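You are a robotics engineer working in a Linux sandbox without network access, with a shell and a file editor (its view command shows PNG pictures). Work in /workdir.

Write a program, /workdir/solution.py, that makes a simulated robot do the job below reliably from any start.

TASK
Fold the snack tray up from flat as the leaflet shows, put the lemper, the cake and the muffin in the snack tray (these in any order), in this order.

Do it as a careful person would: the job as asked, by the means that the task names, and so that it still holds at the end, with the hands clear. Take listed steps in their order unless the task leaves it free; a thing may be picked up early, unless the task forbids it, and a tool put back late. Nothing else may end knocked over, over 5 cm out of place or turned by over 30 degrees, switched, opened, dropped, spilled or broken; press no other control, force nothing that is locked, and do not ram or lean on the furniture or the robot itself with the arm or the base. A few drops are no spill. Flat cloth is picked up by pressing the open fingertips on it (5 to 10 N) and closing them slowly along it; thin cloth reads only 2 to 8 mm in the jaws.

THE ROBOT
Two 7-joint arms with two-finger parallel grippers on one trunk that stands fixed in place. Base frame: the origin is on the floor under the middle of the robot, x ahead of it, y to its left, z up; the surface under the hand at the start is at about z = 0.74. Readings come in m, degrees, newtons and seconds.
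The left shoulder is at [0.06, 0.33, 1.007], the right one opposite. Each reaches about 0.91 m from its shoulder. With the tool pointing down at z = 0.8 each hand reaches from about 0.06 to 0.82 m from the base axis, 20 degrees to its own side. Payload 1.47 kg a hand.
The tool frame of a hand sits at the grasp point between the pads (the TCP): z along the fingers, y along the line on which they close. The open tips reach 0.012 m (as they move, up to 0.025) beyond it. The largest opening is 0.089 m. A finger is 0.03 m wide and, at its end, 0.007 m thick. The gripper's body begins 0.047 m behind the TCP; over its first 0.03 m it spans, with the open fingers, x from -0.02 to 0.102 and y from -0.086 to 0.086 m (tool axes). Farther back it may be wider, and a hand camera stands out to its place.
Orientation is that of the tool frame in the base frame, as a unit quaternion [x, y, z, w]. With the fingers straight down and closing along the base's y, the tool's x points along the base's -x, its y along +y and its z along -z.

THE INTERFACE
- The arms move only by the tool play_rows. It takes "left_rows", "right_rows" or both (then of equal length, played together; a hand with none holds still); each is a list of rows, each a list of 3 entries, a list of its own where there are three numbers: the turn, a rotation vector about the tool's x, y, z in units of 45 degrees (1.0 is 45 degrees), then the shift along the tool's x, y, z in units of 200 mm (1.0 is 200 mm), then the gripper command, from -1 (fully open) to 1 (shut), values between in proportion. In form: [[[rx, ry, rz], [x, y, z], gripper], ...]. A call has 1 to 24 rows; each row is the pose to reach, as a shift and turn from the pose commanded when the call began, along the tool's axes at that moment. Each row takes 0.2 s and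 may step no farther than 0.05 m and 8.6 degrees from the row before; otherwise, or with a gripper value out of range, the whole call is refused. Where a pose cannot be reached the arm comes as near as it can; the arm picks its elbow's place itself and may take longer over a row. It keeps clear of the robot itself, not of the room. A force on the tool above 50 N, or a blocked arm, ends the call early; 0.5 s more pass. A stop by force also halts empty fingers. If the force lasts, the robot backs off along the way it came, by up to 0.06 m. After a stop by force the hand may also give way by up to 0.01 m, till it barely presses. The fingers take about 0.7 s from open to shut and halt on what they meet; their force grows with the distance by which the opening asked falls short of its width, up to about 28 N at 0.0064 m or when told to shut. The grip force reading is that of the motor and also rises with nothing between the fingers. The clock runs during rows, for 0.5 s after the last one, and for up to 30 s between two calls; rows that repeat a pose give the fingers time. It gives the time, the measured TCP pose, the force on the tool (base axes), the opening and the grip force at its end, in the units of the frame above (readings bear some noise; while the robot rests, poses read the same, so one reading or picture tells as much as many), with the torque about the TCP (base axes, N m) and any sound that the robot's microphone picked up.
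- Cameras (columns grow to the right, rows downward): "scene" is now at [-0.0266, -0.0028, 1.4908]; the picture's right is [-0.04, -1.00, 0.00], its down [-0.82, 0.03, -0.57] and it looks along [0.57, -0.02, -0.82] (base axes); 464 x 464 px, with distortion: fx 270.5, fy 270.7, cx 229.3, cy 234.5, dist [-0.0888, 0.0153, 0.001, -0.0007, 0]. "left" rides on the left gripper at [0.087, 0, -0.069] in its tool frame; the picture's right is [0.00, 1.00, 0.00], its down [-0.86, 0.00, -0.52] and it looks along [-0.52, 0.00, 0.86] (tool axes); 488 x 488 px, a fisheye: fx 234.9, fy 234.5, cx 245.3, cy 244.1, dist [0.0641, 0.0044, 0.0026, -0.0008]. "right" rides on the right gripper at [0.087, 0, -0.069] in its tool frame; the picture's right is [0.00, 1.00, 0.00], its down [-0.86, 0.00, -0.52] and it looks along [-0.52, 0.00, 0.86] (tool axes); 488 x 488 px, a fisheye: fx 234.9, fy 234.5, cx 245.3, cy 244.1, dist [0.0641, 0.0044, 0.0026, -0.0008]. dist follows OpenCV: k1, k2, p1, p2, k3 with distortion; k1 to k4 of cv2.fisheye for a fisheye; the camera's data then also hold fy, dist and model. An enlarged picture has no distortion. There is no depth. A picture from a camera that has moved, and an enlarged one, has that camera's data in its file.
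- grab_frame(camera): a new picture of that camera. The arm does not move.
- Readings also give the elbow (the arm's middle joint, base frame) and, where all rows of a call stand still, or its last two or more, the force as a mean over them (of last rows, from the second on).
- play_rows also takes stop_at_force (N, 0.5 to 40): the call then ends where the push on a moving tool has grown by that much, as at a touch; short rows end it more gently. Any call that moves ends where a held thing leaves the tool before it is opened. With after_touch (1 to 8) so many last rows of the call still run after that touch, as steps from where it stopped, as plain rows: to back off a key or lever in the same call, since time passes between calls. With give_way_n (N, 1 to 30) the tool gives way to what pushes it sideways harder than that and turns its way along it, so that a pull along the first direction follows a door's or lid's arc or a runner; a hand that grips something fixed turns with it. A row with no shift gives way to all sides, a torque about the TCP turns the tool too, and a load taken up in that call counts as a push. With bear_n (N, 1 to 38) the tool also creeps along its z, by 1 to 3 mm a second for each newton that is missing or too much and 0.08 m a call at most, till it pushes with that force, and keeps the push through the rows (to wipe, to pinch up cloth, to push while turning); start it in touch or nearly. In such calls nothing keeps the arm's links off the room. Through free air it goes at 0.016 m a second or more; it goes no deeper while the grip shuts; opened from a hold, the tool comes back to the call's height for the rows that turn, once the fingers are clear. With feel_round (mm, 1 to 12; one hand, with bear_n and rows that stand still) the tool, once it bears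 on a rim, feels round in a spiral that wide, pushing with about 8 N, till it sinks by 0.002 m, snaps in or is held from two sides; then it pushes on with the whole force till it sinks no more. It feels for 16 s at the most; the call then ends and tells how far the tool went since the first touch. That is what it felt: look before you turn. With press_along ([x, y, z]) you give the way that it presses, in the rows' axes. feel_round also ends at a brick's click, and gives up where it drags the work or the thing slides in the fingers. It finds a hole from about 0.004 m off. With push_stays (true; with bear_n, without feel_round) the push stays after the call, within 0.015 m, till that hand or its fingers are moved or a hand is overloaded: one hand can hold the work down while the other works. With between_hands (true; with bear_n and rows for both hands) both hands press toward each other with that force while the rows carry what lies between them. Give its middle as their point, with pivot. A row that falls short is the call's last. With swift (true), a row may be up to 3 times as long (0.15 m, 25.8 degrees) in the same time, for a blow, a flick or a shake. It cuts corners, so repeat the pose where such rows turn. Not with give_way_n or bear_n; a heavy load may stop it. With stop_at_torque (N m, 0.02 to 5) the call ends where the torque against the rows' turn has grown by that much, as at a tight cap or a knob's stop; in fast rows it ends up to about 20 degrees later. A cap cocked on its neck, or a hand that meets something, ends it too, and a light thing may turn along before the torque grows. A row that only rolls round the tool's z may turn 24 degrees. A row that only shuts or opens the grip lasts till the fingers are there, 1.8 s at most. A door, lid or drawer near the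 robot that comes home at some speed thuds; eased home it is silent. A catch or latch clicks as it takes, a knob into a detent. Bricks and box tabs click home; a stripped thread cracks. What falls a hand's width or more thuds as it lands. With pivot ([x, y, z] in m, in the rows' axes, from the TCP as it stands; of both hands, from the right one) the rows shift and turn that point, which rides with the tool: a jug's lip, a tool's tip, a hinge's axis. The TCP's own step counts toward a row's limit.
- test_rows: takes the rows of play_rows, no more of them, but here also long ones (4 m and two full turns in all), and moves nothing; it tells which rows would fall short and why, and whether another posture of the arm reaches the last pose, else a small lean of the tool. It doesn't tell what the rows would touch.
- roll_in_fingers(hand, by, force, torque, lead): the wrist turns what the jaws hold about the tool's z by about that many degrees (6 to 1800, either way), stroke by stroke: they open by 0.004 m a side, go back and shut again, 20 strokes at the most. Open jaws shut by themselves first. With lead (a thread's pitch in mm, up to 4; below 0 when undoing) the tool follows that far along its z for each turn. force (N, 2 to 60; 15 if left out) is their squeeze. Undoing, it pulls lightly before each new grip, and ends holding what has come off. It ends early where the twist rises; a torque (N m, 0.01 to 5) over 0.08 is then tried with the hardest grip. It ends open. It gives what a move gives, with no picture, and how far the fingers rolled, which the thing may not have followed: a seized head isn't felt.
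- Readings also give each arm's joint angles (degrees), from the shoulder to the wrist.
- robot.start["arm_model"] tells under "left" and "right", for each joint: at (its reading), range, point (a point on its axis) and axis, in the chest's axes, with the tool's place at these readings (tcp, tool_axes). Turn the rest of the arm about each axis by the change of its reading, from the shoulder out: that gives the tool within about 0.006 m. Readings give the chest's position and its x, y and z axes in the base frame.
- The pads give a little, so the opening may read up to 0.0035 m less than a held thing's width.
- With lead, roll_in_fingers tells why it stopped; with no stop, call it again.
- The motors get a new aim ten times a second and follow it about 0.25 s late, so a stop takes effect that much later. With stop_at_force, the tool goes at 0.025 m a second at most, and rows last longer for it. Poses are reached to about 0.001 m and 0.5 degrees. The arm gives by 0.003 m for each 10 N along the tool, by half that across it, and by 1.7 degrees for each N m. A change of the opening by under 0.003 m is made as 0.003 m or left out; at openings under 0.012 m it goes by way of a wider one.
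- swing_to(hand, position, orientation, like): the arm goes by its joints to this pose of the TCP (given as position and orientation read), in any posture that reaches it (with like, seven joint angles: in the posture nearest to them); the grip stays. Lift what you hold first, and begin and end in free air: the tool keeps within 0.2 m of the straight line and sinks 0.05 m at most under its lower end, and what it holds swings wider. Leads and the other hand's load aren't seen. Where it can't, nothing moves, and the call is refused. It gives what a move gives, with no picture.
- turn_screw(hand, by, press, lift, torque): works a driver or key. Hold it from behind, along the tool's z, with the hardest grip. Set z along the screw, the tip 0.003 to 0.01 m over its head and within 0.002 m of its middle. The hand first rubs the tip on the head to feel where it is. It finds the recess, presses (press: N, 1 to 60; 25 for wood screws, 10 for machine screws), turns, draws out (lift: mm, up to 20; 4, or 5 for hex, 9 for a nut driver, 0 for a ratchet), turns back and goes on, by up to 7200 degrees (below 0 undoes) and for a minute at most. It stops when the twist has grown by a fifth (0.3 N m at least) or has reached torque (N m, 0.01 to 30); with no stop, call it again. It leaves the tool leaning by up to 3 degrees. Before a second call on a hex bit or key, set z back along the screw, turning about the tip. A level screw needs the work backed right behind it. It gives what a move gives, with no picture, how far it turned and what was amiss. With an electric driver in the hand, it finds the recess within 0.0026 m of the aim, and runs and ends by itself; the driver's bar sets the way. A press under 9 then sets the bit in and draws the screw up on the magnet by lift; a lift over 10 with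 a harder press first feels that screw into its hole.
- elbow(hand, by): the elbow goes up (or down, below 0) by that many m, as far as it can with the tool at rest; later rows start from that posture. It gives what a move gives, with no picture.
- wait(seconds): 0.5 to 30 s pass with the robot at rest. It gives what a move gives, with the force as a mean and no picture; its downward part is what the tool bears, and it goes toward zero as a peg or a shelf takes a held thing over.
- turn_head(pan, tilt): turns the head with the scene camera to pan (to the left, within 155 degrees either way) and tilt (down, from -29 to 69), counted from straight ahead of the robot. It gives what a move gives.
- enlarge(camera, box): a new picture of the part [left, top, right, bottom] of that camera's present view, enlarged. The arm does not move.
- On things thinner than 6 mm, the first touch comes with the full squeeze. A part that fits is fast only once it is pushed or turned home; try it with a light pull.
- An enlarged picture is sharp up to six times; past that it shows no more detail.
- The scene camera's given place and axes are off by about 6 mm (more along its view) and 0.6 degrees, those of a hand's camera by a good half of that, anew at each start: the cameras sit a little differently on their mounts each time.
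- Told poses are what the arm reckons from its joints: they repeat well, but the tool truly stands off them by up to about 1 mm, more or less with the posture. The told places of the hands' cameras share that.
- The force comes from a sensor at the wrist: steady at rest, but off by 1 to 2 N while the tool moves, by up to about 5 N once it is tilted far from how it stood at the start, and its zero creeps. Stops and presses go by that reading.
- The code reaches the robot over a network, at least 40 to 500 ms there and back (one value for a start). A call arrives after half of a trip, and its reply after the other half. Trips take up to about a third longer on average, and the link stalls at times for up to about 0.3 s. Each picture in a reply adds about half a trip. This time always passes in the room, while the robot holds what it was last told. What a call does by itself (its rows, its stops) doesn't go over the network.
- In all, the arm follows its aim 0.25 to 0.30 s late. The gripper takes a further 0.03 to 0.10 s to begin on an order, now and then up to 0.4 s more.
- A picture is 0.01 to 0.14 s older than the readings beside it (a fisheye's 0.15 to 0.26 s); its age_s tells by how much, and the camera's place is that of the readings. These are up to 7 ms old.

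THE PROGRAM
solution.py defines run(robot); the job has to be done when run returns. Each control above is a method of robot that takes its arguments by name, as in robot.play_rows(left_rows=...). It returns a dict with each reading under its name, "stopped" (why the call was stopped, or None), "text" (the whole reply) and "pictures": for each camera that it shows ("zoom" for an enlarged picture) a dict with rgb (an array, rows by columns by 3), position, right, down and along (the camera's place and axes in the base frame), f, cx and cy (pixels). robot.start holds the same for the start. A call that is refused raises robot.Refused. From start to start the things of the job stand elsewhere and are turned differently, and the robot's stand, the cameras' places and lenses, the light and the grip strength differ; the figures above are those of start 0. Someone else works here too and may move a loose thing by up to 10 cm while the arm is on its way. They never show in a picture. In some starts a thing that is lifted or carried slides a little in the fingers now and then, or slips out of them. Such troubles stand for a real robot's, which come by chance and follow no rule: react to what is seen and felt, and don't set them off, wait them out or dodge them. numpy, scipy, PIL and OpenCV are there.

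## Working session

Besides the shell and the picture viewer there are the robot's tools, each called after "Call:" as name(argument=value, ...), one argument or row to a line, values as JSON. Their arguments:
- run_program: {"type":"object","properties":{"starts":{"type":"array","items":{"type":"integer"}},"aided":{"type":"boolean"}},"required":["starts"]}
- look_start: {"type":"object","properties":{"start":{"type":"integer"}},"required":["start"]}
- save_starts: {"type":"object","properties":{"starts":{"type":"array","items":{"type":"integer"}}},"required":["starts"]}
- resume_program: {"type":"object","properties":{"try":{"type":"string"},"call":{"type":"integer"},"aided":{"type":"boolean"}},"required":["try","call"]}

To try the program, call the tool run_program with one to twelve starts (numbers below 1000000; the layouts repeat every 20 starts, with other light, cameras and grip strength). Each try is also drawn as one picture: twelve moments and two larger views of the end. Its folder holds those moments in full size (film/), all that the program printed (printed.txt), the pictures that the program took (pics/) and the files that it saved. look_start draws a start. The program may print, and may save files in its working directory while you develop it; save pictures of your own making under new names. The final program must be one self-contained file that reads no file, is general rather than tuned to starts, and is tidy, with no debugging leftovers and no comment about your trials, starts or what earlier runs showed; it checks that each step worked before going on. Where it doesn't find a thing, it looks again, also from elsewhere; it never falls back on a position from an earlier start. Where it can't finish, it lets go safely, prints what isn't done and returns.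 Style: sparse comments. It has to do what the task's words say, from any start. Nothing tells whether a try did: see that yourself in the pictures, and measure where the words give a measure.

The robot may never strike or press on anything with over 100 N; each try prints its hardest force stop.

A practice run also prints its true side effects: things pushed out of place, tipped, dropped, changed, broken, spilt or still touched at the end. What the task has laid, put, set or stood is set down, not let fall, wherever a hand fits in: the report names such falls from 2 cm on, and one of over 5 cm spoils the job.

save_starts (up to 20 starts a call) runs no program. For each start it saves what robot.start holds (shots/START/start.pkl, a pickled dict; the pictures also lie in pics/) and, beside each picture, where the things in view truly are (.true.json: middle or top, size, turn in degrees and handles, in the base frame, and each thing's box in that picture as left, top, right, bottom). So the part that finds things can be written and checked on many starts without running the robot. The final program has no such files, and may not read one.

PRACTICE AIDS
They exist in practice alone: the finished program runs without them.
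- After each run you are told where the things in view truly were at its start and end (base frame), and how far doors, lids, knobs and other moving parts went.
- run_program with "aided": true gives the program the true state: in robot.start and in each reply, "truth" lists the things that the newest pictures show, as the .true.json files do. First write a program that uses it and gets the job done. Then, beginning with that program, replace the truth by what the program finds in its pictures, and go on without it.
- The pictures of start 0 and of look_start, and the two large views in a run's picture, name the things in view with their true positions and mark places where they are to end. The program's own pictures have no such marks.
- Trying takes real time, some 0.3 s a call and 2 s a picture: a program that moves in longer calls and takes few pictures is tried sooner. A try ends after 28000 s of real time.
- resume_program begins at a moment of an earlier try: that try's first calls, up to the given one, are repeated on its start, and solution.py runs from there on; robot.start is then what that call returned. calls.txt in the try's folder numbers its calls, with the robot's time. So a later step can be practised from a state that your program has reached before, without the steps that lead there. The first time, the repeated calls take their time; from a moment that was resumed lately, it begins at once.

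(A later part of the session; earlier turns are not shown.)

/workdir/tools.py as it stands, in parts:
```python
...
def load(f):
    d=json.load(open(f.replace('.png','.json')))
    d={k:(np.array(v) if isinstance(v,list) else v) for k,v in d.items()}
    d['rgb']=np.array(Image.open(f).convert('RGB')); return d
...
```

Call:
resume_program(
  try="031_start18",
  call=96,
  aided=true,
)

```text
start 18: the program ran to its end; ended at 289 s after 41 calls; force stops 1, the hardest at 50 N; side effects: none; picture: runs/036_start18/film.png
truly, at the start (base frame, m): snack tray middle [0.427, 0.116, 0.741], turned 94.0 degrees; lemper middle [0.517, -0.145, 0.766], turned -60.0 degrees; snack tray inside top [0.423, 0.115, 0.743], turned 94.0 degrees; cake middle [0.558, -0.211, 0.765], turned -145.0 degrees; muffin middle [0.599, -0.276, 0.767], turned -148.0 degrees; snack tray front wall middle [0.507, 0.121, 0.741], turned to -0.0 degrees (shut 90.0, open 0.0); snack tray back wall middle [0.347, 0.11, 0.741], turned to -0.0 degrees (shut 90.0, open 0.0); snack tray right outer wall middle [0.418, 0.238, 0.741], turned to 0.0 degrees (shut 90.0, open 0.0); snack tray right front ear middle [0.498, 0.24, 0.741], turned to 0.0 degrees (shut 90.0, open 0.0); snack tray right wall top middle [0.416, 0.265, 0.741], turned to -0.0 degrees (shut 90.0, open 0.0); snack tray right back ear middle [0.339, 0.229, 0.741], turned to -0.0 degrees (shut 90.0, open 0.0); snack tray left outer wall middle [0.436, -0.007, 0.741], turned to 0.0 degrees (shut 90.0, open 0.0); snack tray left front ear middle [0.514, 0.002, 0.741], turned to -0.0 degrees (shut 90.0, open 0.0); snack tray right inner wall middle [0.414, 0.292, 0.741], turned to -0.0 degrees (shut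 90.0, open 0.0); snack tray left back ear middle [0.356, -0.009, 0.741], turned to 0.0 degrees (shut 90.0, open 0.0); snack tray left wall top middle [0.438, -0.034, 0.741], turned to -0.0 degrees (shut 90.0, open 0.0)
truly, at the end (base frame, m): snack tray middle [0.441, 0.116, 0.742], turned 90.0 degrees; lemper middle [0.517, -0.145, 0.766], turned -60.0 degrees; snack tray inside top [0.437, 0.116, 0.743], turned 90.0 degrees; cake middle [0.558, -0.211, 0.765], turned -145.0 degrees; muffin middle [0.599, -0.276, 0.767], turned -148.0 degrees; snack tray left back ear middle [0.408, 0.021, 0.765], turned to 89.5 degrees (shut 90.0, open 0.0); snack tray left wall top middle [0.44, 0.02, 0.789], turned to 95.2 degrees (shut 90.0, open 0.0); snack tray left outer wall middle [0.44, 0.017, 0.766], turned to 89.4 degrees (shut 90.0, open 0.0); snack tray left inner wall middle [0.44, 0.024, 0.765], turned to 85.3 degrees (shut 90.0, open 0.0); snack tray left front ear middle [0.473, 0.021, 0.765], turned to 89.5 degrees (shut 90.0, open 0.0); snack tray back wall middle [0.383, 0.116, 0.766], turned to 87.9 degrees (shut 90.0, open 0.0); snack tray front wall middle [0.498, 0.116, 0.766], turned to 87.8 degrees (shut 90.0, open 0.0); snack tray right back ear middle [0.407, 0.217, 0.765], turned to 76.0 degrees (shut 90.0, open 0.0); snack tray right front ear middle [0.475, 0.217, 0.765], turned to 74.7 degrees (shut 90.0, open 0.0); snack tray right outer wall middle [0.441, 0.238, 0.742], turned to -0.0 degrees (shut 90.0, open 0.0); snack tray right wall top middle [0.441, 0.266, 0.741], turned to 0.0 degrees (shut 90.0, open 0.0)
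truly, parts that move: snack tray front wall turns from 90 (shut) to 0 (open) degrees: -0 at the start, -0 to 90.4 on the way, 87.8 at the end; snack tray back wall turns from 90 (shut) to 0 (open) degrees: -0 at the start, -0 to 91.3 on the way, 87.9 at the end; snack tray right outer wall turns from 90 (shut) to 0 (open) degrees: 0 at the start, -0.1 to 0.1 on the way, -0 at the end; snack tray right front ear turns from 90 (shut) to 0 (open) degrees: 0 at the start, -39.9 to 147.7 on the way, 74.7 at the end; snack tray right wall top turns from 90 (shut) to 0 (open) degrees: -0 at the start, -0 to -0 on the way, 0 at the end; snack tray right back ear turns from 90 (shut) to 0 (open) degrees: -0 at the start, -41.5 to 150.5 on the way, 76 at the end; snack tray left outer wall turns from 90 (shut) to 0 (open) degrees: 0 at the start, 0 to 90.5 on the way, 89.4 at the end; snack tray left front ear turns from 90 (shut) to 0 (open) degrees: -0 at the start, -39.9 to 145.1 on the way, 89.5 at the end
 measured one 
   STOPPED stopped in row 3 (right hand): the held thing left the tool; the commanded pose is now the measured one
down tip=[-25.4  22.4] F=[0.4 0.3] w=0.0262 [89.4, 84.5, 62.5, 90.0, 91.9, 83.8, 83.5] [0.43, 0.118] stopped in row 3 (right hand): the held thing left the tool; the commanded pose is now the measured one 
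down tip=[-18.5  15.4] F=[1.5 4.3] w=0.0196 [89.3, 86.5, 76.1, 89.4, 89.4, 84.2, 84.2] [0.43, 0.118]  
down tip=[-15.9  15.1] F=[-2.   2.9] w=0.0171 [88.6, 79.7, 87.7, 89.3, 89.3, 84.2, 84.2] [0.43, 0.118]  
above edge a=-4.8 z=59.5 Fk=[0.2, 0.2, 0.8] tip=[-12.5  14.7] F=[-0.1  3.6] w=0.014 [89.1, 73.5, 98.7, 89.4, 89.4, 84.2, 84.2] [0.431, 0.117]  
press 8 edge a=-5.1 z=51.4 Fk=[-1.9, 1.8, 7.1] tip=[-12.5  14.7] F=[0. 4.] w=0.014 [89.1, 73.5, 98.7, 89.4, 89.4, 84.2, 84.2] [0.431, 0.117]  
press 14 edge a=-5.0 z=51.2 Fk=[-4.5, 3.8, 13.6] tip=[-12.5  14.7] F=[0.1 3.8] w=0.014 [89.1, 73.5, 98.7, 89.4, 89.4, 84.2, 84.2] [0.431, 0.117]  
press 20 edge a=-4.7 z=51.1 Fk=[-7.2, 4.7, 21.3] tip=[-12.6  14.7] F=[0.2 3.6] w=0.0143 [89.1, 73.5, 98.7, 89.4, 89.4, 84.2, 84.2] [0.431, 0.117]  
pinch edge a=-4.7 z=51.1 Fk=[-5.4, 4.9, 18.2] tip=[-8.5 14.1] F=[2.8 2.8] w=0.0095 [89.7, 75.1, 105.3, 89.5, 89.5, 84.2, 84.2] [0.433, 0.118]  
press 28 edge a=-4.1 z=50.9 Fk=[-8.1, 5.6, 27.9] tip=[-8. 14.] F=[1.6 1.3] w=0.0095 [89.7, 76.1, 104.2, 89.5, 89.5, 84.2, 84.2] [0.434, 0.117]  
loose edge a=-0.1 z=49.6 Fk=[-5.2, 1.2, 26.6] tip=[-9.7 14.1] F=[ 0.9 -1.2] w=0.0143 [89.3, 89.7, 89.5, 89.5, 89.5, 87.4, 87.4] [0.436, 0.117]  heard: click, click ['heard']
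   STOPPED stopped in row 4 (left hand): the force on the tool passed its limit at 50 N (the readings are from after the stop); the commanded pose is now the measured one
press 35 edge a=1.7 z=49.6 Fk=[0.8, 0.8, 2.8] tip=[-10.9  14.2] F=[-0.2 -0.6] w=0.0143 [89.4, 95.2, 85.3, 89.5, 89.5, 87.8, 87.8] [0.44, 0.116] stopped in row 4 (left hand): the force on the tool passed its limit at 50 N (the readings are from after the stop); the commanded pose is now the measured one 
lifted edge a=0.7 z=79.4 Fk=[0.2, -0.3, 0.6] tip=[-10.2  13.9] F=[-0.2 -0.7] w=0.0143 [89.4, 95.2, 85.3, 89.5, 89.5, 87.9, 87.8] [0.441, 0.116]  
open edge a=1.0 z=79.5 Fk=[0.3, 0.0, 0.7] tip=[-18.3  14.3] F=[-0.3 -0.7] w=0.0304 [89.4, 95.2, 85.3, 89.5, 89.5, 87.9, 87.8] [0.441, 0.116]  
0.010678089871781028
 t=288.8 gap=11 [0.441, 0.116, 0.742] 90.0 0 bw=88 fw=88 lbe=90 lfe=90 liw=85 low=89 lwt=95 rbe=76 rfe=75 riw=0 row=-0 rwt=0
```

```bash
cd /workdir; head -16 runs/036_start18/printed.txt | cut -c1-200
```

```text
press tip=[48.2 -0.3] F=[8.4 2. ] w=0.0315 [0.0, -0.0, -0.0, 77.2, 73.5, 85.2, 84.8] [0.43, 0.117, 0.741] 94.0 0 H [-0.3, -2.3, 29.0] 
carried tip=[28.2 38.8] F=[6.6 4.7] w=0.0311 [-0.0, 16.3, 37.9, 77.2, 73.5, 85.2, 84.8] [0.43, 0.118]  
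rel tip=[58.3 26.9] F=[-0.3 -0.5] w=0.0301 [0.0, 2.4, 13.7, 77.2, 73.5, 85.2, 84.8] [0.43, 0.118, 0.741] 94.0 0 H [-0.2, -2.0, 29.1] 
up tip=[81.6 44.3] F=[ 1.  -0.7] w=0.0 [12.7, 13.9, 31.0, 77.2, 73.4, 85.2, 84.8] [0.43, 0.118]  
up tip=[-14.7  83.5] F=[0.4 0.8] w=0.0 [85.6, 12.7, 28.5, 88.7, 88.5, 82.8, 80.5] [0.43, 0.118]  
roll tip=[-20.4  80.8] F=[0.2 0.8] w=0.028 [90.5, 12.9, 28.6, 90.0, 90.0, 82.8, 80.5] [0.43, 0.118]  
roll tip=[-26.2  71.5] F=[-0.1  2.4] w=0.0563 [90.5, 19.4, 39.0, 90.1, 90.1, 82.8, 80.5] [0.43, 0.118]  
roll tip=[-30.1  62.6] F=[0.  2.8] w=0.0563 [90.5, 31.0, 43.0, 90.0, 90.1, 82.8, 80.5] [0.43, 0.118]  
roll tip=[-31.   55.3] F=[-1.   3.2] w=0.0563 [90.0, 42.1, 44.9, 89.6, 89.8, 82.8, 80.5] [0.43, 0.118]  
down tip=[-30.4  47.8] F=[-1.   2.4] w=0.0522 [88.9, 56.5, 45.9, 89.3, 89.3, 82.8, 80.7] [0.43, 0.118]  
down tip=[-28.8  43.6] F=[-0.3  1.5] w=0.0318 [87.3, 69.3, 41.4, 89.0, 88.9, 82.8, 80.8] [0.43, 0.118]  
   STOPPED stopped in row 3 (right hand): the held thing left the tool; the commanded pose is now the measured one
down tip=[-28.2  32.9] F=[-0.1  0.8] w=0.0297 [89.0, 77.6, 52.3, 89.5, 92.4, 83.0, 82.1] [0.43, 0.118] stopped in row 3 (right hand): the held thing left the tool; the commanded pose is now the measur
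   STOPPED stopped in row 3 (right hand): the held thing left the tool; the commanded pose is now the measured one
down tip=[-25.4  22.4] F=[0.4 0.3] w=0.0262 [89.4, 84.5, 62.5, 90.0, 91.9, 83.8, 83.5] [0.43, 0.118] stopped in row 3 (right hand): the held thing left the tool; the commanded pose is now the measured
down tip=[-18.5  15.4] F=[1.5 4.3] w=0.0196 [89.3, 86.5, 76.1, 89.4, 89.4, 84.2, 84.2] [0.43, 0.118]  
```

```bash
cd /workdir; ls shots/3 shots/3/pics; python - <<'E'
import json,glob
f=sorted(glob.glob('shots/3/pics/*scene*.true.json'))[0]
d=json.load(open(f))
T=d['things'] if isinstance(d,dict) else d
for t in T:
    if not t['name'].startswith('snack tray ') : print(t)
E
```

```text
shots/3:
pics
start.pkl

shots/3/pics:
000_left.json
000_left.png
000_left.true.json
000_right.json
000_right.png
000_right.true.json
000_scene.json
000_scene.png
000_scene.true.json
{'name': 'snack tray', 'centre': [0.452, 0.145, 0.741], 'size': [0.196, 0.113, 0.003], 'yaw': -63.0, 'tilt': 0, 'foot_top_z': [0.74, 0.743], 'box': [132, 181, 201, 235]}
{'name': 'lemper', 'centre': [0.375, -0.201, 0.766], 'size': [0.038, 0.06, 0.034], 'yaw': 24.0, 'tilt': 0, 'foot_top_z': [0.749, 0.783], 'box': [265, 204, 288, 223]}
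{'name': 'cake', 'centre': [0.445, -0.166, 0.765], 'size': [0.06, 0.03, 0.032], 'yaw': -61.0, 'tilt': 0, 'foot_top_z': [0.749, 0.78], 'box': [251, 186, 272, 207]}
{'name': 'muffin', 'centre': [0.514, -0.132, 0.767], 'size': [0.044, 0.043, 0.036], 'yaw': -64.0, 'tilt': 0, 'foot_top_z': [0.749, 0.785], 'box': [241, 172, 255, 187]}
```

```bash
cd /workdir; ls; cat lib.py
```

```text
e.py
lib.py
mont.py
pics
runs
shots
solution.py
start0
t.py
tools.py
v
import time
import numpy as np
from scipy.spatial.transform import Rotation as Rot

UP = np.array([0.0, 0.0, 1.0])
def unit(v):
    v = np.asarray(v, float); return v / np.linalg.norm(v)
def frame(z, x):
    z = unit(z); x = np.asarray(x, float); x = unit(x - z * (x @ z))
    return np.column_stack([x, np.cross(z, x), z])
def rot(axis, deg):
    return Rot.from_rotvec(unit(axis) * np.radians(deg)).as_matrix()
def hdir(deg):
    a = np.radians(deg); return np.array([np.cos(a), np.sin(a), 0.0])
def gcmd(w):
    return float(np.clip(1 - 2 * w / 0.089, -1, 1))

class Bot:
    def __init__(s, robot):
        s.r = robot; s.last = robot.start; s.p = {}; s.R = {}; s.g = {}; s.T = {}
        for h in ('left', 'right'):
            s.sync(h); w = s.last[h + '_gripper_width']
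            s.g[h] = 1.0 if w < 0.003 else (-1.0 if w > 0.087 else gcmd(w))
        s.note(robot.start)
    def note(s, rep):
        if 'left_position' in rep: s.last = rep
        tr = rep.get('truth')
        if tr:
            for t in (tr['things'] if isinstance(tr, dict) else tr): s.T[t['name']] = t
            s.seen = [t['name'] for t in (tr['things'] if isinstance(tr, dict) else tr)]
        return rep
    def pose(s, h):
        return np.array(s.last[h + '_position']), Rot.from_quat(s.last[h + '_orientation']).as_matrix()
    def sync(s, h):
        s.p[h], s.R[h] = s.pose(h)
    def rows(s, h, poses):
        p0, R0 = s.p[h], s.R[h]
        return [[(Rot.from_matrix(R0.T @ R).as_rotvec(degrees=True) / 45).tolist(), (R0.T @ (p - p0) / 0.2).tolist(), float(g)] for p, R, g in poses]
    def play(s, plan, **kw):
        n = max(len(v) for v in plan.values())
        plan = {h: v + [v[-1]] * (n - len(v)) for h, v in plan.items()}
        for i in range(0, n, 24):
            part = {h: v[i:i + 24] for h, v in plan.items()}
            rep = s.note(s.r.play_rows(**{h + '_rows': s.rows(h, v) for h, v in part.items()}, **kw))
            for h, v in part.items():
                s.p[h], s.R[h], s.g[h] = v[-1]
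                if rep['stopped'] or kw.get('bear_n') or kw.get('give_way_n'): s.sync(h)
            if rep['stopped']: break
        return rep
    def path(s, h, way, step=0.04, turn=7.5):
        out = []; p0, R0, g0 = s.p[h], s.R[h], s.g[h]
        for w in way:
            p, R, g = (list(w) + [None, None])[:3]
            p = p0 if p is None else np.asarray(p, float); R = R0 if R is None else R; g = g0 if g is None else g
            rv = Rot.from_matrix(R0.T @ R).as_rotvec()
            n = max(1, int(np.ceil(max(np.linalg.norm(p - p0) / step, np.degrees(np.linalg.norm(rv)) / turn) - 1e-6)))
            out += [(p0 + (p - p0) * k / n, R0 @ Rot.from_rotvec(rv * k / n).as_matrix(), g) for k in range(1, n + 1)]
            p0, R0, g0 = p, R, g
        return out
    def go(s, h, *way, step=0.04, turn=7.5, **kw):
        return s.play({h: s.path(h, way, step, turn)}, **kw)
    def show(s, tag, *hands):
        r = s.last
        for h in hands or ('left', 'right'):
            p, R = s.pose(h)
            print(f"{tag} t={r['time_s']} {h[0]} p={np.round(p,4)} err={np.round((p-s.p[h])*1000,1)} aerr={np.degrees(Rot.from_matrix(R.T@s.R[h]).magnitude()):.1f} F={r[h+'_force']} w={r[h+'_gripper_width']} stop={r['stopped']}")
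    def zoom(s, cam, p, half, pic=None):
        pic = pic or s.r.grab_frame(camera=cam)['pictures'][cam]
        c = project(pic, np.asarray(p)[None])[0]
        d = np.linalg.norm(np.asarray(p) - pic['position']); k = half / d * pic['f']
        n = pic['rgb'].shape[0]
        c = np.clip(c, k, n - k)
        return s.note(s.r.enlarge(camera=cam, box=[int(c[0] - k), int(c[1] - k), int(c[0] + k), int(c[1] + k)]))

def project(pic, P):
    d = np.asarray(P, float) - pic['position']
    x, y, z = d @ pic['right'], d @ pic['down'], d @ pic['along']
    model = pic.get('model')
    if model == 'fisheye':
        r = np.hypot(x, y) + 1e-12; t = np.arctan2(r, z); k = pic['dist']
        m = t * (1 + k[0] * t**2 + k[1] * t**4 + k[2] * t**6 + k[3] * t**8) / r
        a, b = x * m, y * m
    else:
        a, b = x / z, y / z
        if model:
            k1, k2, p1, p2, k3 = pic['dist']; r2 = a * a + b * b
            m = 1 + k1 * r2 + k2 * r2**2 + k3 * r2**3
            a, b = a * m + 2 * p1 * a * b + p2 * (r2 + 2 * a * a), b * m + p1 * (r2 + 2 * b * b) + 2 * p2 * a * b
    return np.stack([pic['cx'] + pic['f'] * a, pic['cy'] + pic.get('fy', pic['f']) * b], -1)

def tipz(w):
    return -0.0301 + np.sqrt(0.055**2 - (0.491 * w - 0.0083)**2)

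class Tray:
    def __init__(s, c, yaw):
        s.c = np.array([c[0], c[1], 0.74]); s.u = hdir(yaw); s.v = hdir(yaw + 90)
    def __call__(s, u, v, z):
        return s.c + s.u * u + s.v * v + UP * z
    def d(s, u, v, z=0):
        return s.u * u + s.v * v + UP * z

def true_tray(b):
    T = b.T['snack tray']; yaw = T['yaw']
    P = [(t['pivot'], t['axis']) for n, t in b.T.items() if 'pivot' in t and n.endswith(('front wall', 'back wall'))]
    if P:
        a = np.array(P[0][1]); y2 = np.degrees(np.arctan2(a[1], a[0])); yaw += ((y2 - yaw + 90) % 180 - 90) * 0.6
    if np.sin(np.radians(yaw)) < 0: yaw += 180
    return Tray(T['centre'], yaw)

def angles(b, tag=''):
    T = b.T['snack tray']
    g = getattr(b, 'mingap', 9); b.mingap = 9
    print(tag, f"t={b.last['time_s']} gap={g*1000:.0f}", T['centre'], T['yaw'], T['tilt'], ' '.join(''.join(w[0] for w in n.split()[2:]) + f"={t['now']:.0f}" for n, t in sorted(b.T.items()) if 'now' in t and n in b.seen))

def tipped(p, R, L=0.0242):
    return (np.asarray(p) - R[:, 2] * L, R)

class Kin:
    def __init__(s, start, h):
        m = start['arm_model'][h]; c = np.array(start['chest position']); A = np.array(start['chest axes']).T
        s.at = np.array(m['at']); s.lim = np.array(m['range'])
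        s.pt = np.array(m['point']) @ A.T + c; s.ax = np.array([unit(A @ a) for a in m['axis']])
        s.tcp = A @ m['tcp'] + c; s.R0 = Rot.from_matrix(A @ np.array(m['tool_axes']).T).as_matrix()
    def fk(s, q):
        Rs = Rot.from_rotvec(s.ax * np.radians(np.asarray(q) - s.at)[:, None]).as_matrix()
        R, t = np.eye(3), np.zeros(3); P, A = [], []
        for Ri, pt, ax in zip(Rs, s.pt, s.ax):
            P.append(R @ pt + t); A.append(R @ ax)
            t = R @ (pt - Ri @ pt) + t; R = R @ Ri
        return R @ s.tcp + t, R @ s.R0, np.array(P), np.array(A)
    def ik(s, p, R, q, pull=0.3, n=60):
        q = np.array(q, float)
        for i in range(n):
            pp, RR, P, A = s.fk(q)
            e = np.r_[p - pp, 0.3 * Rot.from_matrix(R @ RR.T).as_rotvec()]
            J = np.vstack([np.cross(A, pp - P).T, 0.3 * A.T])
            Ji = J.T @ np.linalg.inv(J @ J.T + 1e-4 * np.eye(6))
            want = np.zeros(7); want[2] = -np.radians(q[2]); want[4] = -0.3 * np.radians(q[4])
            dq = Ji @ e + (np.eye(7) - Ji @ J) @ want * (pull if i < n - 10 else 0)
            dq *= min(1, 0.3 / (np.abs(dq).max() + 1e-9))
            q += np.degrees(dq)
            q[:6] = np.clip(q[:6], s.lim[:6, 0], s.lim[:6, 1]); q[6] = (q[6] + 180) % 360 - 180
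        return q, np.linalg.norm(e)
    def posture(s, p, R):
        sh = s.pt[0]; q = np.array([0, 10, 0, 120, 0, 60, 0.0])
        pp = s.fk(q)[0]
        q[0] = s.ax[0][2] * np.degrees(np.arctan2(*(p - sh)[1::-1]) - np.arctan2(*(pp - sh)[1::-1]))
        return s.ik(p, R, q)

def travel(b, h, p, R, g=None, lift=None):
    K = Kin(b.r.start, h); q0 = np.array(b.last[h + '_joint angles']); q1, e = K.posture(np.asarray(p), R)
    if e > 0.002: print('travel: unreachable', h, np.round(p, 3), round(e, 3))
    p0 = b.p[h]; n = int(max(np.abs(q1 - q0).max() / 6, np.linalg.norm(p - p0) / 0.04)) + 1
    way = []
    if lift is not None and p0[2] < lift: p0 = np.r_[p0[:2], lift]; way.append((p0, None))
    p1 = np.r_[p[:2], max(p[2], lift or 0)]
    for k in range(1, n):
        way.append((p0 + (p1 - p0) * k / n, K.fk(q0 + (q1 - q0) * k / n)[1], g))
    rows = b.path(h, way + [(p1, R, g)], 0.048, 8.4); g = rows[-1][2]; left = p1[2] - p[2]
    while left > 1e-4:
        left = max(0, left - np.clip(left * 0.4, 0.006, 0.03)); rows.append((p + UP * left, R, g))
    rep = b.play({h: rows})
    dq = np.abs(np.array(rep[h + '_joint angles']) - q1).max()
    if dq > 25: print('posture', h, rep[h + '_joint angles'], np.round(q1))
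    return rep

def hold(b, h, tip, R, force=15, g=1.0, L=0.0242, lift=0.87):
    travel(b, h, *tipped(tip + UP * 0.012, R, L), g, lift)
    b.go(h, tipped(tip - UP * 0.006, R, L), step=0.003, stop_at_force=3)
    b.play({h: [(b.p[h], b.R[h], g)] * 6}, bear_n=force, press_along=(R.T @ -UP).tolist(), push_stays=True)

def lean(R, toward, deg):
    return rot(np.cross(UP, toward), deg) @ R

np.set_printoptions(suppress=True, precision=4, linewidth=200)
class Flap:
    """Poses of the outer pad's tip corner in the plane of a fold: a outward from the hinge, z above it."""
    def __init__(s, b, h, hinge, o, cam, w):
        s.b, s.h, s.H, s.o, s.w = b, h, hinge, o, w
        s.F = frame(-UP, cam); s.s = np.sign(s.F[:, 1] @ o); s.y = 0.0
    def off(s, w, side=1):
        return np.array([0, s.s * (side * w / 2 + s.y), tipz(w)])
    def at(s, a, z, ln, w=None, side=1):
        w = s.w if w is None else w; R = lean(s.F, s.o, ln)
        return (s.H + s.o * a + UP * z - R @ s.off(w, side), R, gcmd(w))
    def arc(s, r, th, ln, w=None):
        return s.at(r * np.cos(np.radians(th)), r * np.sin(np.radians(th)), ln, w)
    def now(s, side=1):
        p, R = s.b.pose(s.h); d = p + R @ s.off(s.b.last[s.h + '_gripper_width'], side) - s.H
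        return np.array([d @ s.o, d[2]])
    def force(s):
        f = np.array(s.b.last[s.h + '_force']); return np.array([f @ s.o, f[2]])
    def st(s, tag, *names):
        b = s.b; T = b.T['snack tray']; oh = 'left' if s.h == 'right' else 'right'
        print(tag, f"tip={np.round(s.now()*1000,1)} F={np.round(s.force(),1)} w={b.last[s.h+'_gripper_width']}", [b.T['snack tray ' + n]['now'] for n in names], T['centre'], T['yaw'], T['tilt'], 'H', b.last[oh + '_force'], b.last['stopped'] or '')

def bear(b, h, rows, N, along):
    return b.play({h: rows}, bear_n=N, press_along=(b.R[h].T @ along).tolist(), push_stays=True)
def preload(b, h, N, want):
    """Shift a bearing hand till the work pushes it sideways with `want`."""
    for _ in range(2):
        d = (np.array(b.last[h + '_force']) - want) * [1, 1, 0] / 1500
        if np.linalg.norm(d) < 0.001: break
        bear(b, h, b.path(h, [(b.p[h] + d,)], step=0.004) + [(b.p[h] + d, b.R[h], b.g[h])] * 2, N, -UP)
def rise(b, h, z):
    b.go(h, (b.p[h] + UP * 0.015,), step=0.005); b.sync(h); b.go(h, (np.r_[b.p[h][:2], max(z, b.p[h][2])],))

def hand_boxes(w):
    t = tipz(w) * 1000; y = w * 500; B = []
    for s in (1, -1):
        for y0, y1, z0, z1 in ((y, y + 7, t - 40, t), (y, y + 18, t - 52, t - 38), (y + 5, y + 35, t - 68, t - 52), (0, max(55, y + 42), t - 115, t - 62)):
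            B.append((-15, 15, min(s * y0, s * y1), max(s * y0, s * y1), z0, z1))
    B += [(-20, 35, -51, 51, -77, -47), (-35, 35, -51, 51, -170, -77), (-62, -35, -25, 25, -140, -95), (35, 102, -25, 25, -100, -50), (-45, 45, -45, 45, -290, -170)]
    B = np.array(B) / 1000; return B[:, 0::2], B[:, 1::2]
def hand_points(w):
    lo, hi = hand_boxes(w); g = np.array([(a, b, c) for a in (0, .5, 1) for b in (0, .25, .5, .75, 1) for c in (0, .25, .5, .75, 1)])
    return (lo[:, None] + (hi - lo)[:, None] * g).reshape(-1, 3)
def hand_gap(A, B):
    out = 9
    for (p, R, g), (q, S, k) in ((A, B), (B, A)):
        P = (hand_points((1 - g) * 0.0445) @ R.T + p - q) @ S; lo, hi = hand_boxes((1 - k) * 0.0445)
        d = np.maximum(lo[:, None] - P, P - hi[:, None])
        out = min(out, (np.linalg.norm(np.maximum(d, 0), axis=2) + np.minimum(d.max(2), 0)).min())
    return out
_play = Bot.play
def checked_play(s, plan, **kw):
    n = max(len(v) for v in plan.values())
    get = lambda h, i: plan[h][min(i, len(plan[h]) - 1)] if h in plan else (s.p[h], s.R[h], s.g[h])
    gap = min(hand_gap(get('left', i), get('right', i)) for i in range(n))
    s.mingap = min(getattr(s, 'mingap', 9), gap)
    rep = _play(s, plan, **kw)
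    if rep['stopped'] and not kw.get('stop_at_force'): print('   STOPPED', rep['stopped'])
    if 'short' in rep['text'] or 'not reach' in rep['text']: print('   TEXT', rep['text'][:300])
    return rep
Bot.play = checked_play
def other(h): return 'left' if h == 'right' else 'right'
def side(h): return 1 if h == 'left' else -1
def park(b, h, T):
    if b.p[h][2] < 0.84: rise(b, h, 0.85)
    d = (b.p[h] - T.c) @ T.u * side(h)
    if d < 0.15: b.go(h, (b.p[h] + T.u * side(h) * (0.15 - d),))

def dev_bot(robot, s):
    import pickle
    if 'arm_model' not in robot.start:
        st = pickle.load(open(f'/workdir/shots/{s}/start.pkl', 'rb'))
        for k in ('arm_model', 'chest position', 'chest axes'): robot.start.setdefault(k, st[k])
    return Bot(robot)

def pin(b, h, tip, R, N, want=None):
    hold(b, h, tip, R, N, lift=0.86); b.shift = np.zeros(3); b.pinN = N
    for _ in range(2 if want is not None else 0):
        d = (np.array(b.last[h + '_force']) - want) * [1, 1, 0] / 1500
        if np.linalg.norm(d) < 0.001: break
        bear(b, h, b.path(h, [(b.p[h] + d,)], step=0.004) + [(b.p[h] + d, b.R[h], b.g[h])] * 2, N, -UP); b.shift += d
def unpin(b, h):
    if np.linalg.norm(b.shift) > 0.001: bear(b, h, b.path(h, [(b.p[h] - b.shift,)], step=0.004), b.pinN, -UP)
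    rise(b, h, 0.86)
def carry(f, N, steps, name, ln=7, dl=0):
    b, h, o = f.b, f.h, f.o; t = np.cross(UP, o)
    for d in steps:
        r = f.now(); L = np.hypot(*r); aa = np.degrees(np.arctan2(r[1], r[0])) + d * np.arange(1, 6) / 5; am = np.radians(aa[2])
        rows = [f.arc(L, a, ln + dl * (j + 1) / 5) for j, a in enumerate(aa)]
        slack = (b.p[h] - rows[0][0]) @ t + np.clip(b.last[h + '_force'] @ t / 1200, -0.004, 0.004)
        rep = bear(b, h, [(p + t * slack, R, g) for p, R, g in rows], N, -(o * np.cos(am) + UP * np.sin(am))); ln += dl
        if name: f.st(f"carry lat={b.last[h + '_force'] @ t:.1f}", *name)
        if rep['stopped']: raise RuntimeError('carry stopped')
    return ln
def long_wall(b, s, name, h, N=16):
    T = true_tray(b); o = T.v * s; k = other(h); m = T.u * side(h); enames = [e + name.split()[0] + ' ear' for e in ('left ', 'right ')]
    park(b, h, T)
    pin(b, k, T(0, -0.015 * s, 0.003) - m * 0.005, lean(frame(-UP, -o), -m, 22), 32, -o * 9.5)
    T = true_tray(b)
    f = Flap(b, h, T(0.0, s * 0.0565, 0.0015) + m * 0.015, o, m, 0.035)
    travel(b, h, *f.at(0.054, 0.006, 7), lift=0.85)
    b.go(h, f.at(0.054, -0.006, 7), step=0.002, stop_at_force=3)
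    z0 = f.now()[1]
    bear(b, h, [f.at(0.054, z0, 7)] * 6, N * 0.7, -o)
    carry(f, N, (0, 4, 5, 5, 6), [name])
    ln = carry(f, N, (8, 10, 12), None, 7, 2); f.st('carried', name)
    r = f.now()
    b.go(h, f.at(r[0] + 0.016, r[1] + 0.008, ln), f.at(0.06, 0.03, ln), step=0.004); b.sync(h); f.st('rel', name)
    f.H = f.H + m * 0.05
    f.w = 0.0; f.y = -0.007
    b.go(h, f.at(0.060, 0.04, 20)); b.play({h: [f.at(0.060, 0.04, 20)]}); b.go(h, f.at(0.056, 0.009, 20), step=0.01)
    print('gap', b.mingap); b.mingap = 9
    b.go(h, *[f.arc(0.044, a, 20) for a in (12, 20, 30, 40, 50)], *[f.arc(0.040, a, 20) for a in range(60, 121, 10)], f.arc(0.041, 130, 16), f.arc(0.042, 140, 12), f.arc(0.042, 150, 8), step=0.007); st2(f, 'over', [name] + enames)
    for N in (16, 24, 28):
        r = f.now(); da = np.clip(-0.040 - r[0], -0.004, 0.004)
        bear(b, h, b.path(h, [(b.p[h] + o * da,)]) * 5, N, -UP); st2(f, f'bear {N}', [name] + enames)
        if f.now()[1] < 0.005: break
    b.go(h, *[f.arc(0.038, a, 10) for a in np.linspace(160, 80, 9)], f.at(0.015, 0.037, 15), f.at(0.02, 0.08, 15)); st2(f, 'released', [name] + enames)
    park(b, h, T); unpin(b, k)
def ears(b, h):
    T = true_tray(b); k = other(h); m = T.u * side(h)
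    park(b, h, T)
    pin(b, k, T(0, 0, 0.003) - m * 0.045, lean(frame(-UP, -m), -m, 22), 28, m * 3)
    T = true_tray(b); R = frame(-UP, m)
    for s in (1, -1):
        name = ('right' if h == 'left' else 'left') + (' back' if s > 0 else ' front') + ' ear'
        at = lambda a, c, z=12: tipped(T(0, s * (56.5 - c) / 1000, z / 1000) + m * (94.5 + a) / 1000, R) + (1.0,)
        travel(b, h, *at(28, -58), lift=0.85)
        way = [(42, -20), (48, -5), (48, 10), (35, 24), (16, 31), (2, 36), (-7, 34), (-15, 27)]
        b.go(h, *[at(*w) for w in way], step=0.008); print(name, b.T['snack tray ' + name]['now'], b.last[h + '_force'])
        b.go(h, at(2, 36), at(16, 31), at(36, 30), at(36, 30, 70), step=0.015); angles(b)

def end_names(h):
    n = 'right' if h == 'left' else 'left'
    return [n + x for x in (' outer wall', ' wall top', ' inner wall', ' back ear', ' front ear')] + ['back wall', 'front wall']
def end_lift(b, h):
    T = true_tray(b); m = T.u * side(h); names = end_names(h)
    f = Flap(b, h, T(0, 0, 0.0015) + m * 0.150, m, -side(h) * T.v, 0.03)
    travel(b, h, *f.at(0.057, 0.006, 8), lift=0.84)
    b.go(h, f.at(0.057, -0.006, 8), step=0.002, stop_at_force=3)
    bear(b, h, [f.at(0.057, f.now()[1], 8)] * 8, 8, -m); f.st('press', *names)
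    ln = carry(f, 8, (5, 6, 8, 12, 12, 10), None, 8); st2(f, 'carried', names)
    r = f.now()
    b.go(h, f.at(r[0] + 0.016, r[1] + 0.008, ln), f.at(0.062, 0.03, ln), step=0.005); b.sync(h); f.st('rel', *names)
    f.H = T(0, 0, 0.0015) + m * 0.0985
    return f

def st2(f, tag, names, side=1):
    b = f.b; print(tag, f"tip={np.round(f.now(side)*1000,1)} F={np.round(f.force(),1)} w={b.last[f.h+'_gripper_width']}", [b.T['snack tray ' + n]['now'] for n in names], b.T['snack tray']['centre'][:2], b.last['stopped'] or '', *[l for l in b.last['text'].split('\n') if 'hear' in l or 'sound' in l or 'click' in l or 'microph' in l], [k for k in b.last if 'sound' in k or 'hear' in k] or '')


def end_flap(b, h):
    T = true_tray(b); m = T.u * side(h)
    return Flap(b, h, T(0, 0, 0.0015) + m * 0.0985, m, -side(h) * T.v, 0.03)
def roll(f, names):
    b, h = f.b, f.h; across = f.F[:, 0]
    def P(a, z, ln=0, w=0, v=0):
        f.y = 0; p, R, g = f.at(a / 1000, z / 1000, ln, w / 1000, side=-1); return p + across * v / 1000, R, g
    def K(a, z, ln, w=0, v=0):
        return P(a + 7 * np.cos(np.radians(ln)), z - 7 * np.sin(np.radians(ln)), ln, w, v)
    def back(r, th, ln, w=0):
        return K(r * np.cos(np.radians(th)), r * np.sin(np.radians(th)), ln, w)
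    b.go(h, back(116, 15, 20)); b.go(h, back(108, 4, 20), step=0.01)
    for part in ([(95, 5), (90, 9), (88, 16), (88, 24), (88, 32)], [(88, a) for a in range(40, 105, 8)]):
        b.go(h, *[back(*q, 20) for q in part], step=0.013); st2(f, 'up', names, -1)
    for a, z, ln, w, v in ((-27, 82, 19, 28, 5), (-33, 72, 17, 56, 15), (-36, 62, 15, 56, 25), (-37, 55, 15, 56, 31)):
        b.go(h, K(a, z, ln, w, v), step=0.004); st2(f, 'roll', names, -1)
    for a, z, ln, w in ((-30, 46, 14, 52), (-29, 42, 10, 32), (-28, 30, 5, 30), (-25, 20, 0, 26.5), (-18, 15, 0, 19.5), (-11, 13, 0, 12.5)):
        b.go(h, P(a, z, ln, w, 31), step=0.004); st2(f, 'down', names, -1)
        if np.linalg.norm(f.force()) > 22: raise RuntimeError('jam')
    return P
def lock(f, P, names):
    b, h = f.b, f.h; k = other(h); across = f.F[:, 0]
    unpin(b, k)
    R = lean(frame(-UP, -across), -across, 27)
    p, Rw = b.pose(h); mid = f.H + f.o * ((p - f.H) @ f.o)
    edge = mid - across * 0.047 + UP * 0.060; tip = edge - R[:, 0] * 0.015
    travel(b, k, *tipped(tip - f.o * 0.06 + UP * 0.02 - across * 0.01, R), 1.0, 0.86)
    b.go(k, tipped(tip, R), step=0.015)
    def tell(tag):
        q, S = b.pose(k); e = q + S[:, 2] * 0.0242 + S[:, 0] * 0.015 - f.H
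        st2(f, f"{tag} edge a={e @ f.o * 1000:.1f} z={e[2] * 1000:.1f} Fk={b.last[k + '_force']}", names, -1)
    tell('above')
    for N in (8, 14, 20):
        bear(b, k, [(b.p[k], b.R[k], 1.0)] * 4, N, -UP); tell(f'press {N}')
    b.play({h: [(b.p[h], b.R[h], 1.0)] * 3}); tell('pinch')
    bear(b, k, [(b.p[k], b.R[k], 1.0)] * 4, 28, -UP); tell('press 28')
    b.play({h: [(b.p[h], b.R[h], gcmd(0.014))] * 3}); tell('loose')
    bear(b, k, [(b.p[k], b.R[k], 1.0)] * 4, 35, -UP); tell('press 35')
    rise(b, k, 0.85); tell('lifted')
    b.play({h: [(b.p[h], b.R[h], gcmd(0.03))] * 3}); tell('open')
    print(b.mingap)
```

```bash
cd /workdir; cat e.py; cat tools.py; cat mont.py; ls runs | tail -5; ls runs/036*; cat shots/18/pics/*scene*.true.json | head -c 3000
```

```text
def run(robot):
    b = Bot(robot); b.g['left']=b.g['right']=1.0; b.shift=np.zeros(3); b.pinN=28
    f = end_lift(b,'right'); names = end_names('right')
    P = roll(f, names); lock(f, P, names); robot.grab_frame(camera='right'); angles(b)
exec(open('/workdir/lib.py').read())
import json, cv2, glob, pickle
from PIL import Image
np.set_printoptions(suppress=True, precision=4, linewidth=200)
def load(f):
    d=json.load(open(f.replace('.png','.json')))
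    d={k:(np.array(v) if isinstance(v,list) else v) for k,v in d.items()}
    d['rgb']=np.array(Image.open(f).convert('RGB')); return d
def rect(pic,T,ur,vr,z,res):
    U,V=np.meshgrid(np.arange(ur[0],ur[1],res*np.sign(ur[1]-ur[0])),np.arange(vr[0],vr[1],res*np.sign(vr[1]-vr[0])))
    P=T.c+U[...,None]*T.u+V[...,None]*T.v+UP*z
    q=project(pic,P).astype(np.float32)
    return cv2.remap(pic['rgb'],q[...,0],q[...,1],cv2.INTER_CUBIC)
import sys
from PIL import Image
out,cols,size=sys.argv[1],int(sys.argv[2]),int(sys.argv[3])
fs=sys.argv[4:]
rows=(len(fs)+cols-1)//cols
W=Image.new('RGB',(size*cols,size*rows))
for k,f in enumerate(fs):
    im=Image.open(f).convert('RGB'); s=size/max(im.size)
    W.paste(im.resize((int(im.size[0]*s),int(im.size[1]*s)),Image.LANCZOS),(size*(k%cols),size*(k//cols)))
W.save(out)
032_start18
033_start18
034_start18
035_start18
036_start18
calls.txt
film
film.png
pics
printed.txt
solution.py
{"time_s": 0.0, "things": [{"name": "snack tray", "centre": [0.427, 0.116, 0.741], "size": [0.196, 0.113, 0.003], "yaw": 94.0, "tilt": 0, "foot_top_z": [0.74, 0.743], "box": [166, 237, 222, 269]}, {"name": "lemper", "centre": [0.517, -0.145, 0.766], "size": [0.038, 0.06, 0.034], "yaw": -60.0, "tilt": 0, "foot_top_z": [0.749, 0.783], "box": [254, 217, 272, 235]}, {"name": "snack tray inside", "top": [0.423, 0.115, 0.743], "size": [0.152, 0.086], "yaw": 94.0}, {"name": "cake", "centre": [0.558, -0.211, 0.765], "size": [0.06, 0.03, 0.032], "yaw": -145.0, "tilt": 0, "foot_top_z": [0.749, 0.78], "box": [270, 209, 287, 227]}, {"name": "muffin", "centre": [0.599, -0.276, 0.767], "size": [0.044, 0.043, 0.036], "yaw": -148.0, "tilt": 0, "foot_top_z": [0.749, 0.785], "box": [288, 204, 299, 215]}, {"name": "snack tray front wall", "centre": [0.507, 0.121, 0.741], "moves":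 "turns", "axis": [0.07, -1.0, 0.0], "pivot": [0.483, 0.12, 0.741], "now": -0.0, "shut_open": [90.0, 0.0], "box": [169, 227, 219, 242]}, {"name": "snack tray back wall", "centre": [0.347, 0.11, 0.741], "moves": "turns", "axis": [-0.07, 1.0, 0.0], "pivot": [0.371, 0.112, 0.741], "now": -0.0, "shut_open": [90.0, 0.0], "box": [167, 264, 223, 282]}, {"name": "snack tray right outer wall", "centre": [0.418, 0.238, 0.741], "moves": "turns", "axis": [1.0, 0.07, 0.0], "pivot": [0.42, 0.214, 0.741], "now": 0.0, "shut_open": [90.0, 0.0], "box": [153, 242, 168, 270]}, {"name": "snack tray right front ear", "centre": [0.498, 0.24, 0.741], "handles": [[0.492, 0.26, 0.741]], "moves": "turns", "axis": [1.0, 0.07, 0.0], "pivot": [0.501, 0.216, 0.741], "now": 0.0, "shut_open": [90.0, 0.0], "box": [155, 232, 169, 242]}, {"name": "snack tray right wall top", "centre": [0.416, 0.265, 0.741], "moves": "turns", "axis": [1.0, 0.07, 0.0], "pivot": [0.417, 0.262, 0.741], "now": -0.0, "shut_open": [90.0, 0.0], "box": [151, 244, 155, 269]}, {"name": "snack tray right back ear", "centre": [0.339, 0.229, 0.741], "handles": [[0.342, 0.249, 0.741]], "moves": "turns", "axis": [1.0, 0.07, 0.0], "pivot": [0.339, 0.205, 0.741], "now": -0.0, "shut_open": [90.0, 0.0], "box": [152, 269, 167, 281]}, {"name": "snack tray left outer wall", "centre": [0.436, -0.007, 0.741], "moves": "turns", "axis": [-1.0, -0.07, 0.0], "pivot": [0.434, 0.018, 0.741], "now": 0.0, "shut_open": [90.0, 0.0], "box": [220, 235, 236, 264]}, {"name": "snack tray left front ear", "centre": [0.514, 0.002, 0.741], "handles": [[0.512, -0.018, 0.741]], "moves": "turns", "axis": [-1.0, -0.07, 0.0], "pivot": [0.515, 0.027, 0.741], "now": -0.0, "shut_open": [90.0, 0.0], "box": [218, 228, 232, 236]}, {"name": "snack tray right inner wall", "centre":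 [0.414, 0.292, 0.741], "handles": [[0.413, 0.308, 0.741]], "moves": "turns", "axis": [1.0, 0.07, 0.0], "pivot": [0.416, 0.268, 0.741], "now": -0.0, "shut_open": [90.0, 0.0], "box": [138, 244, 153, 270]}, {"name": "snack tray left back ear", "centre": [0.356, -0.009, 0.741], "handles": [[0.362, -0.029, 0.741]], "moves": 
```

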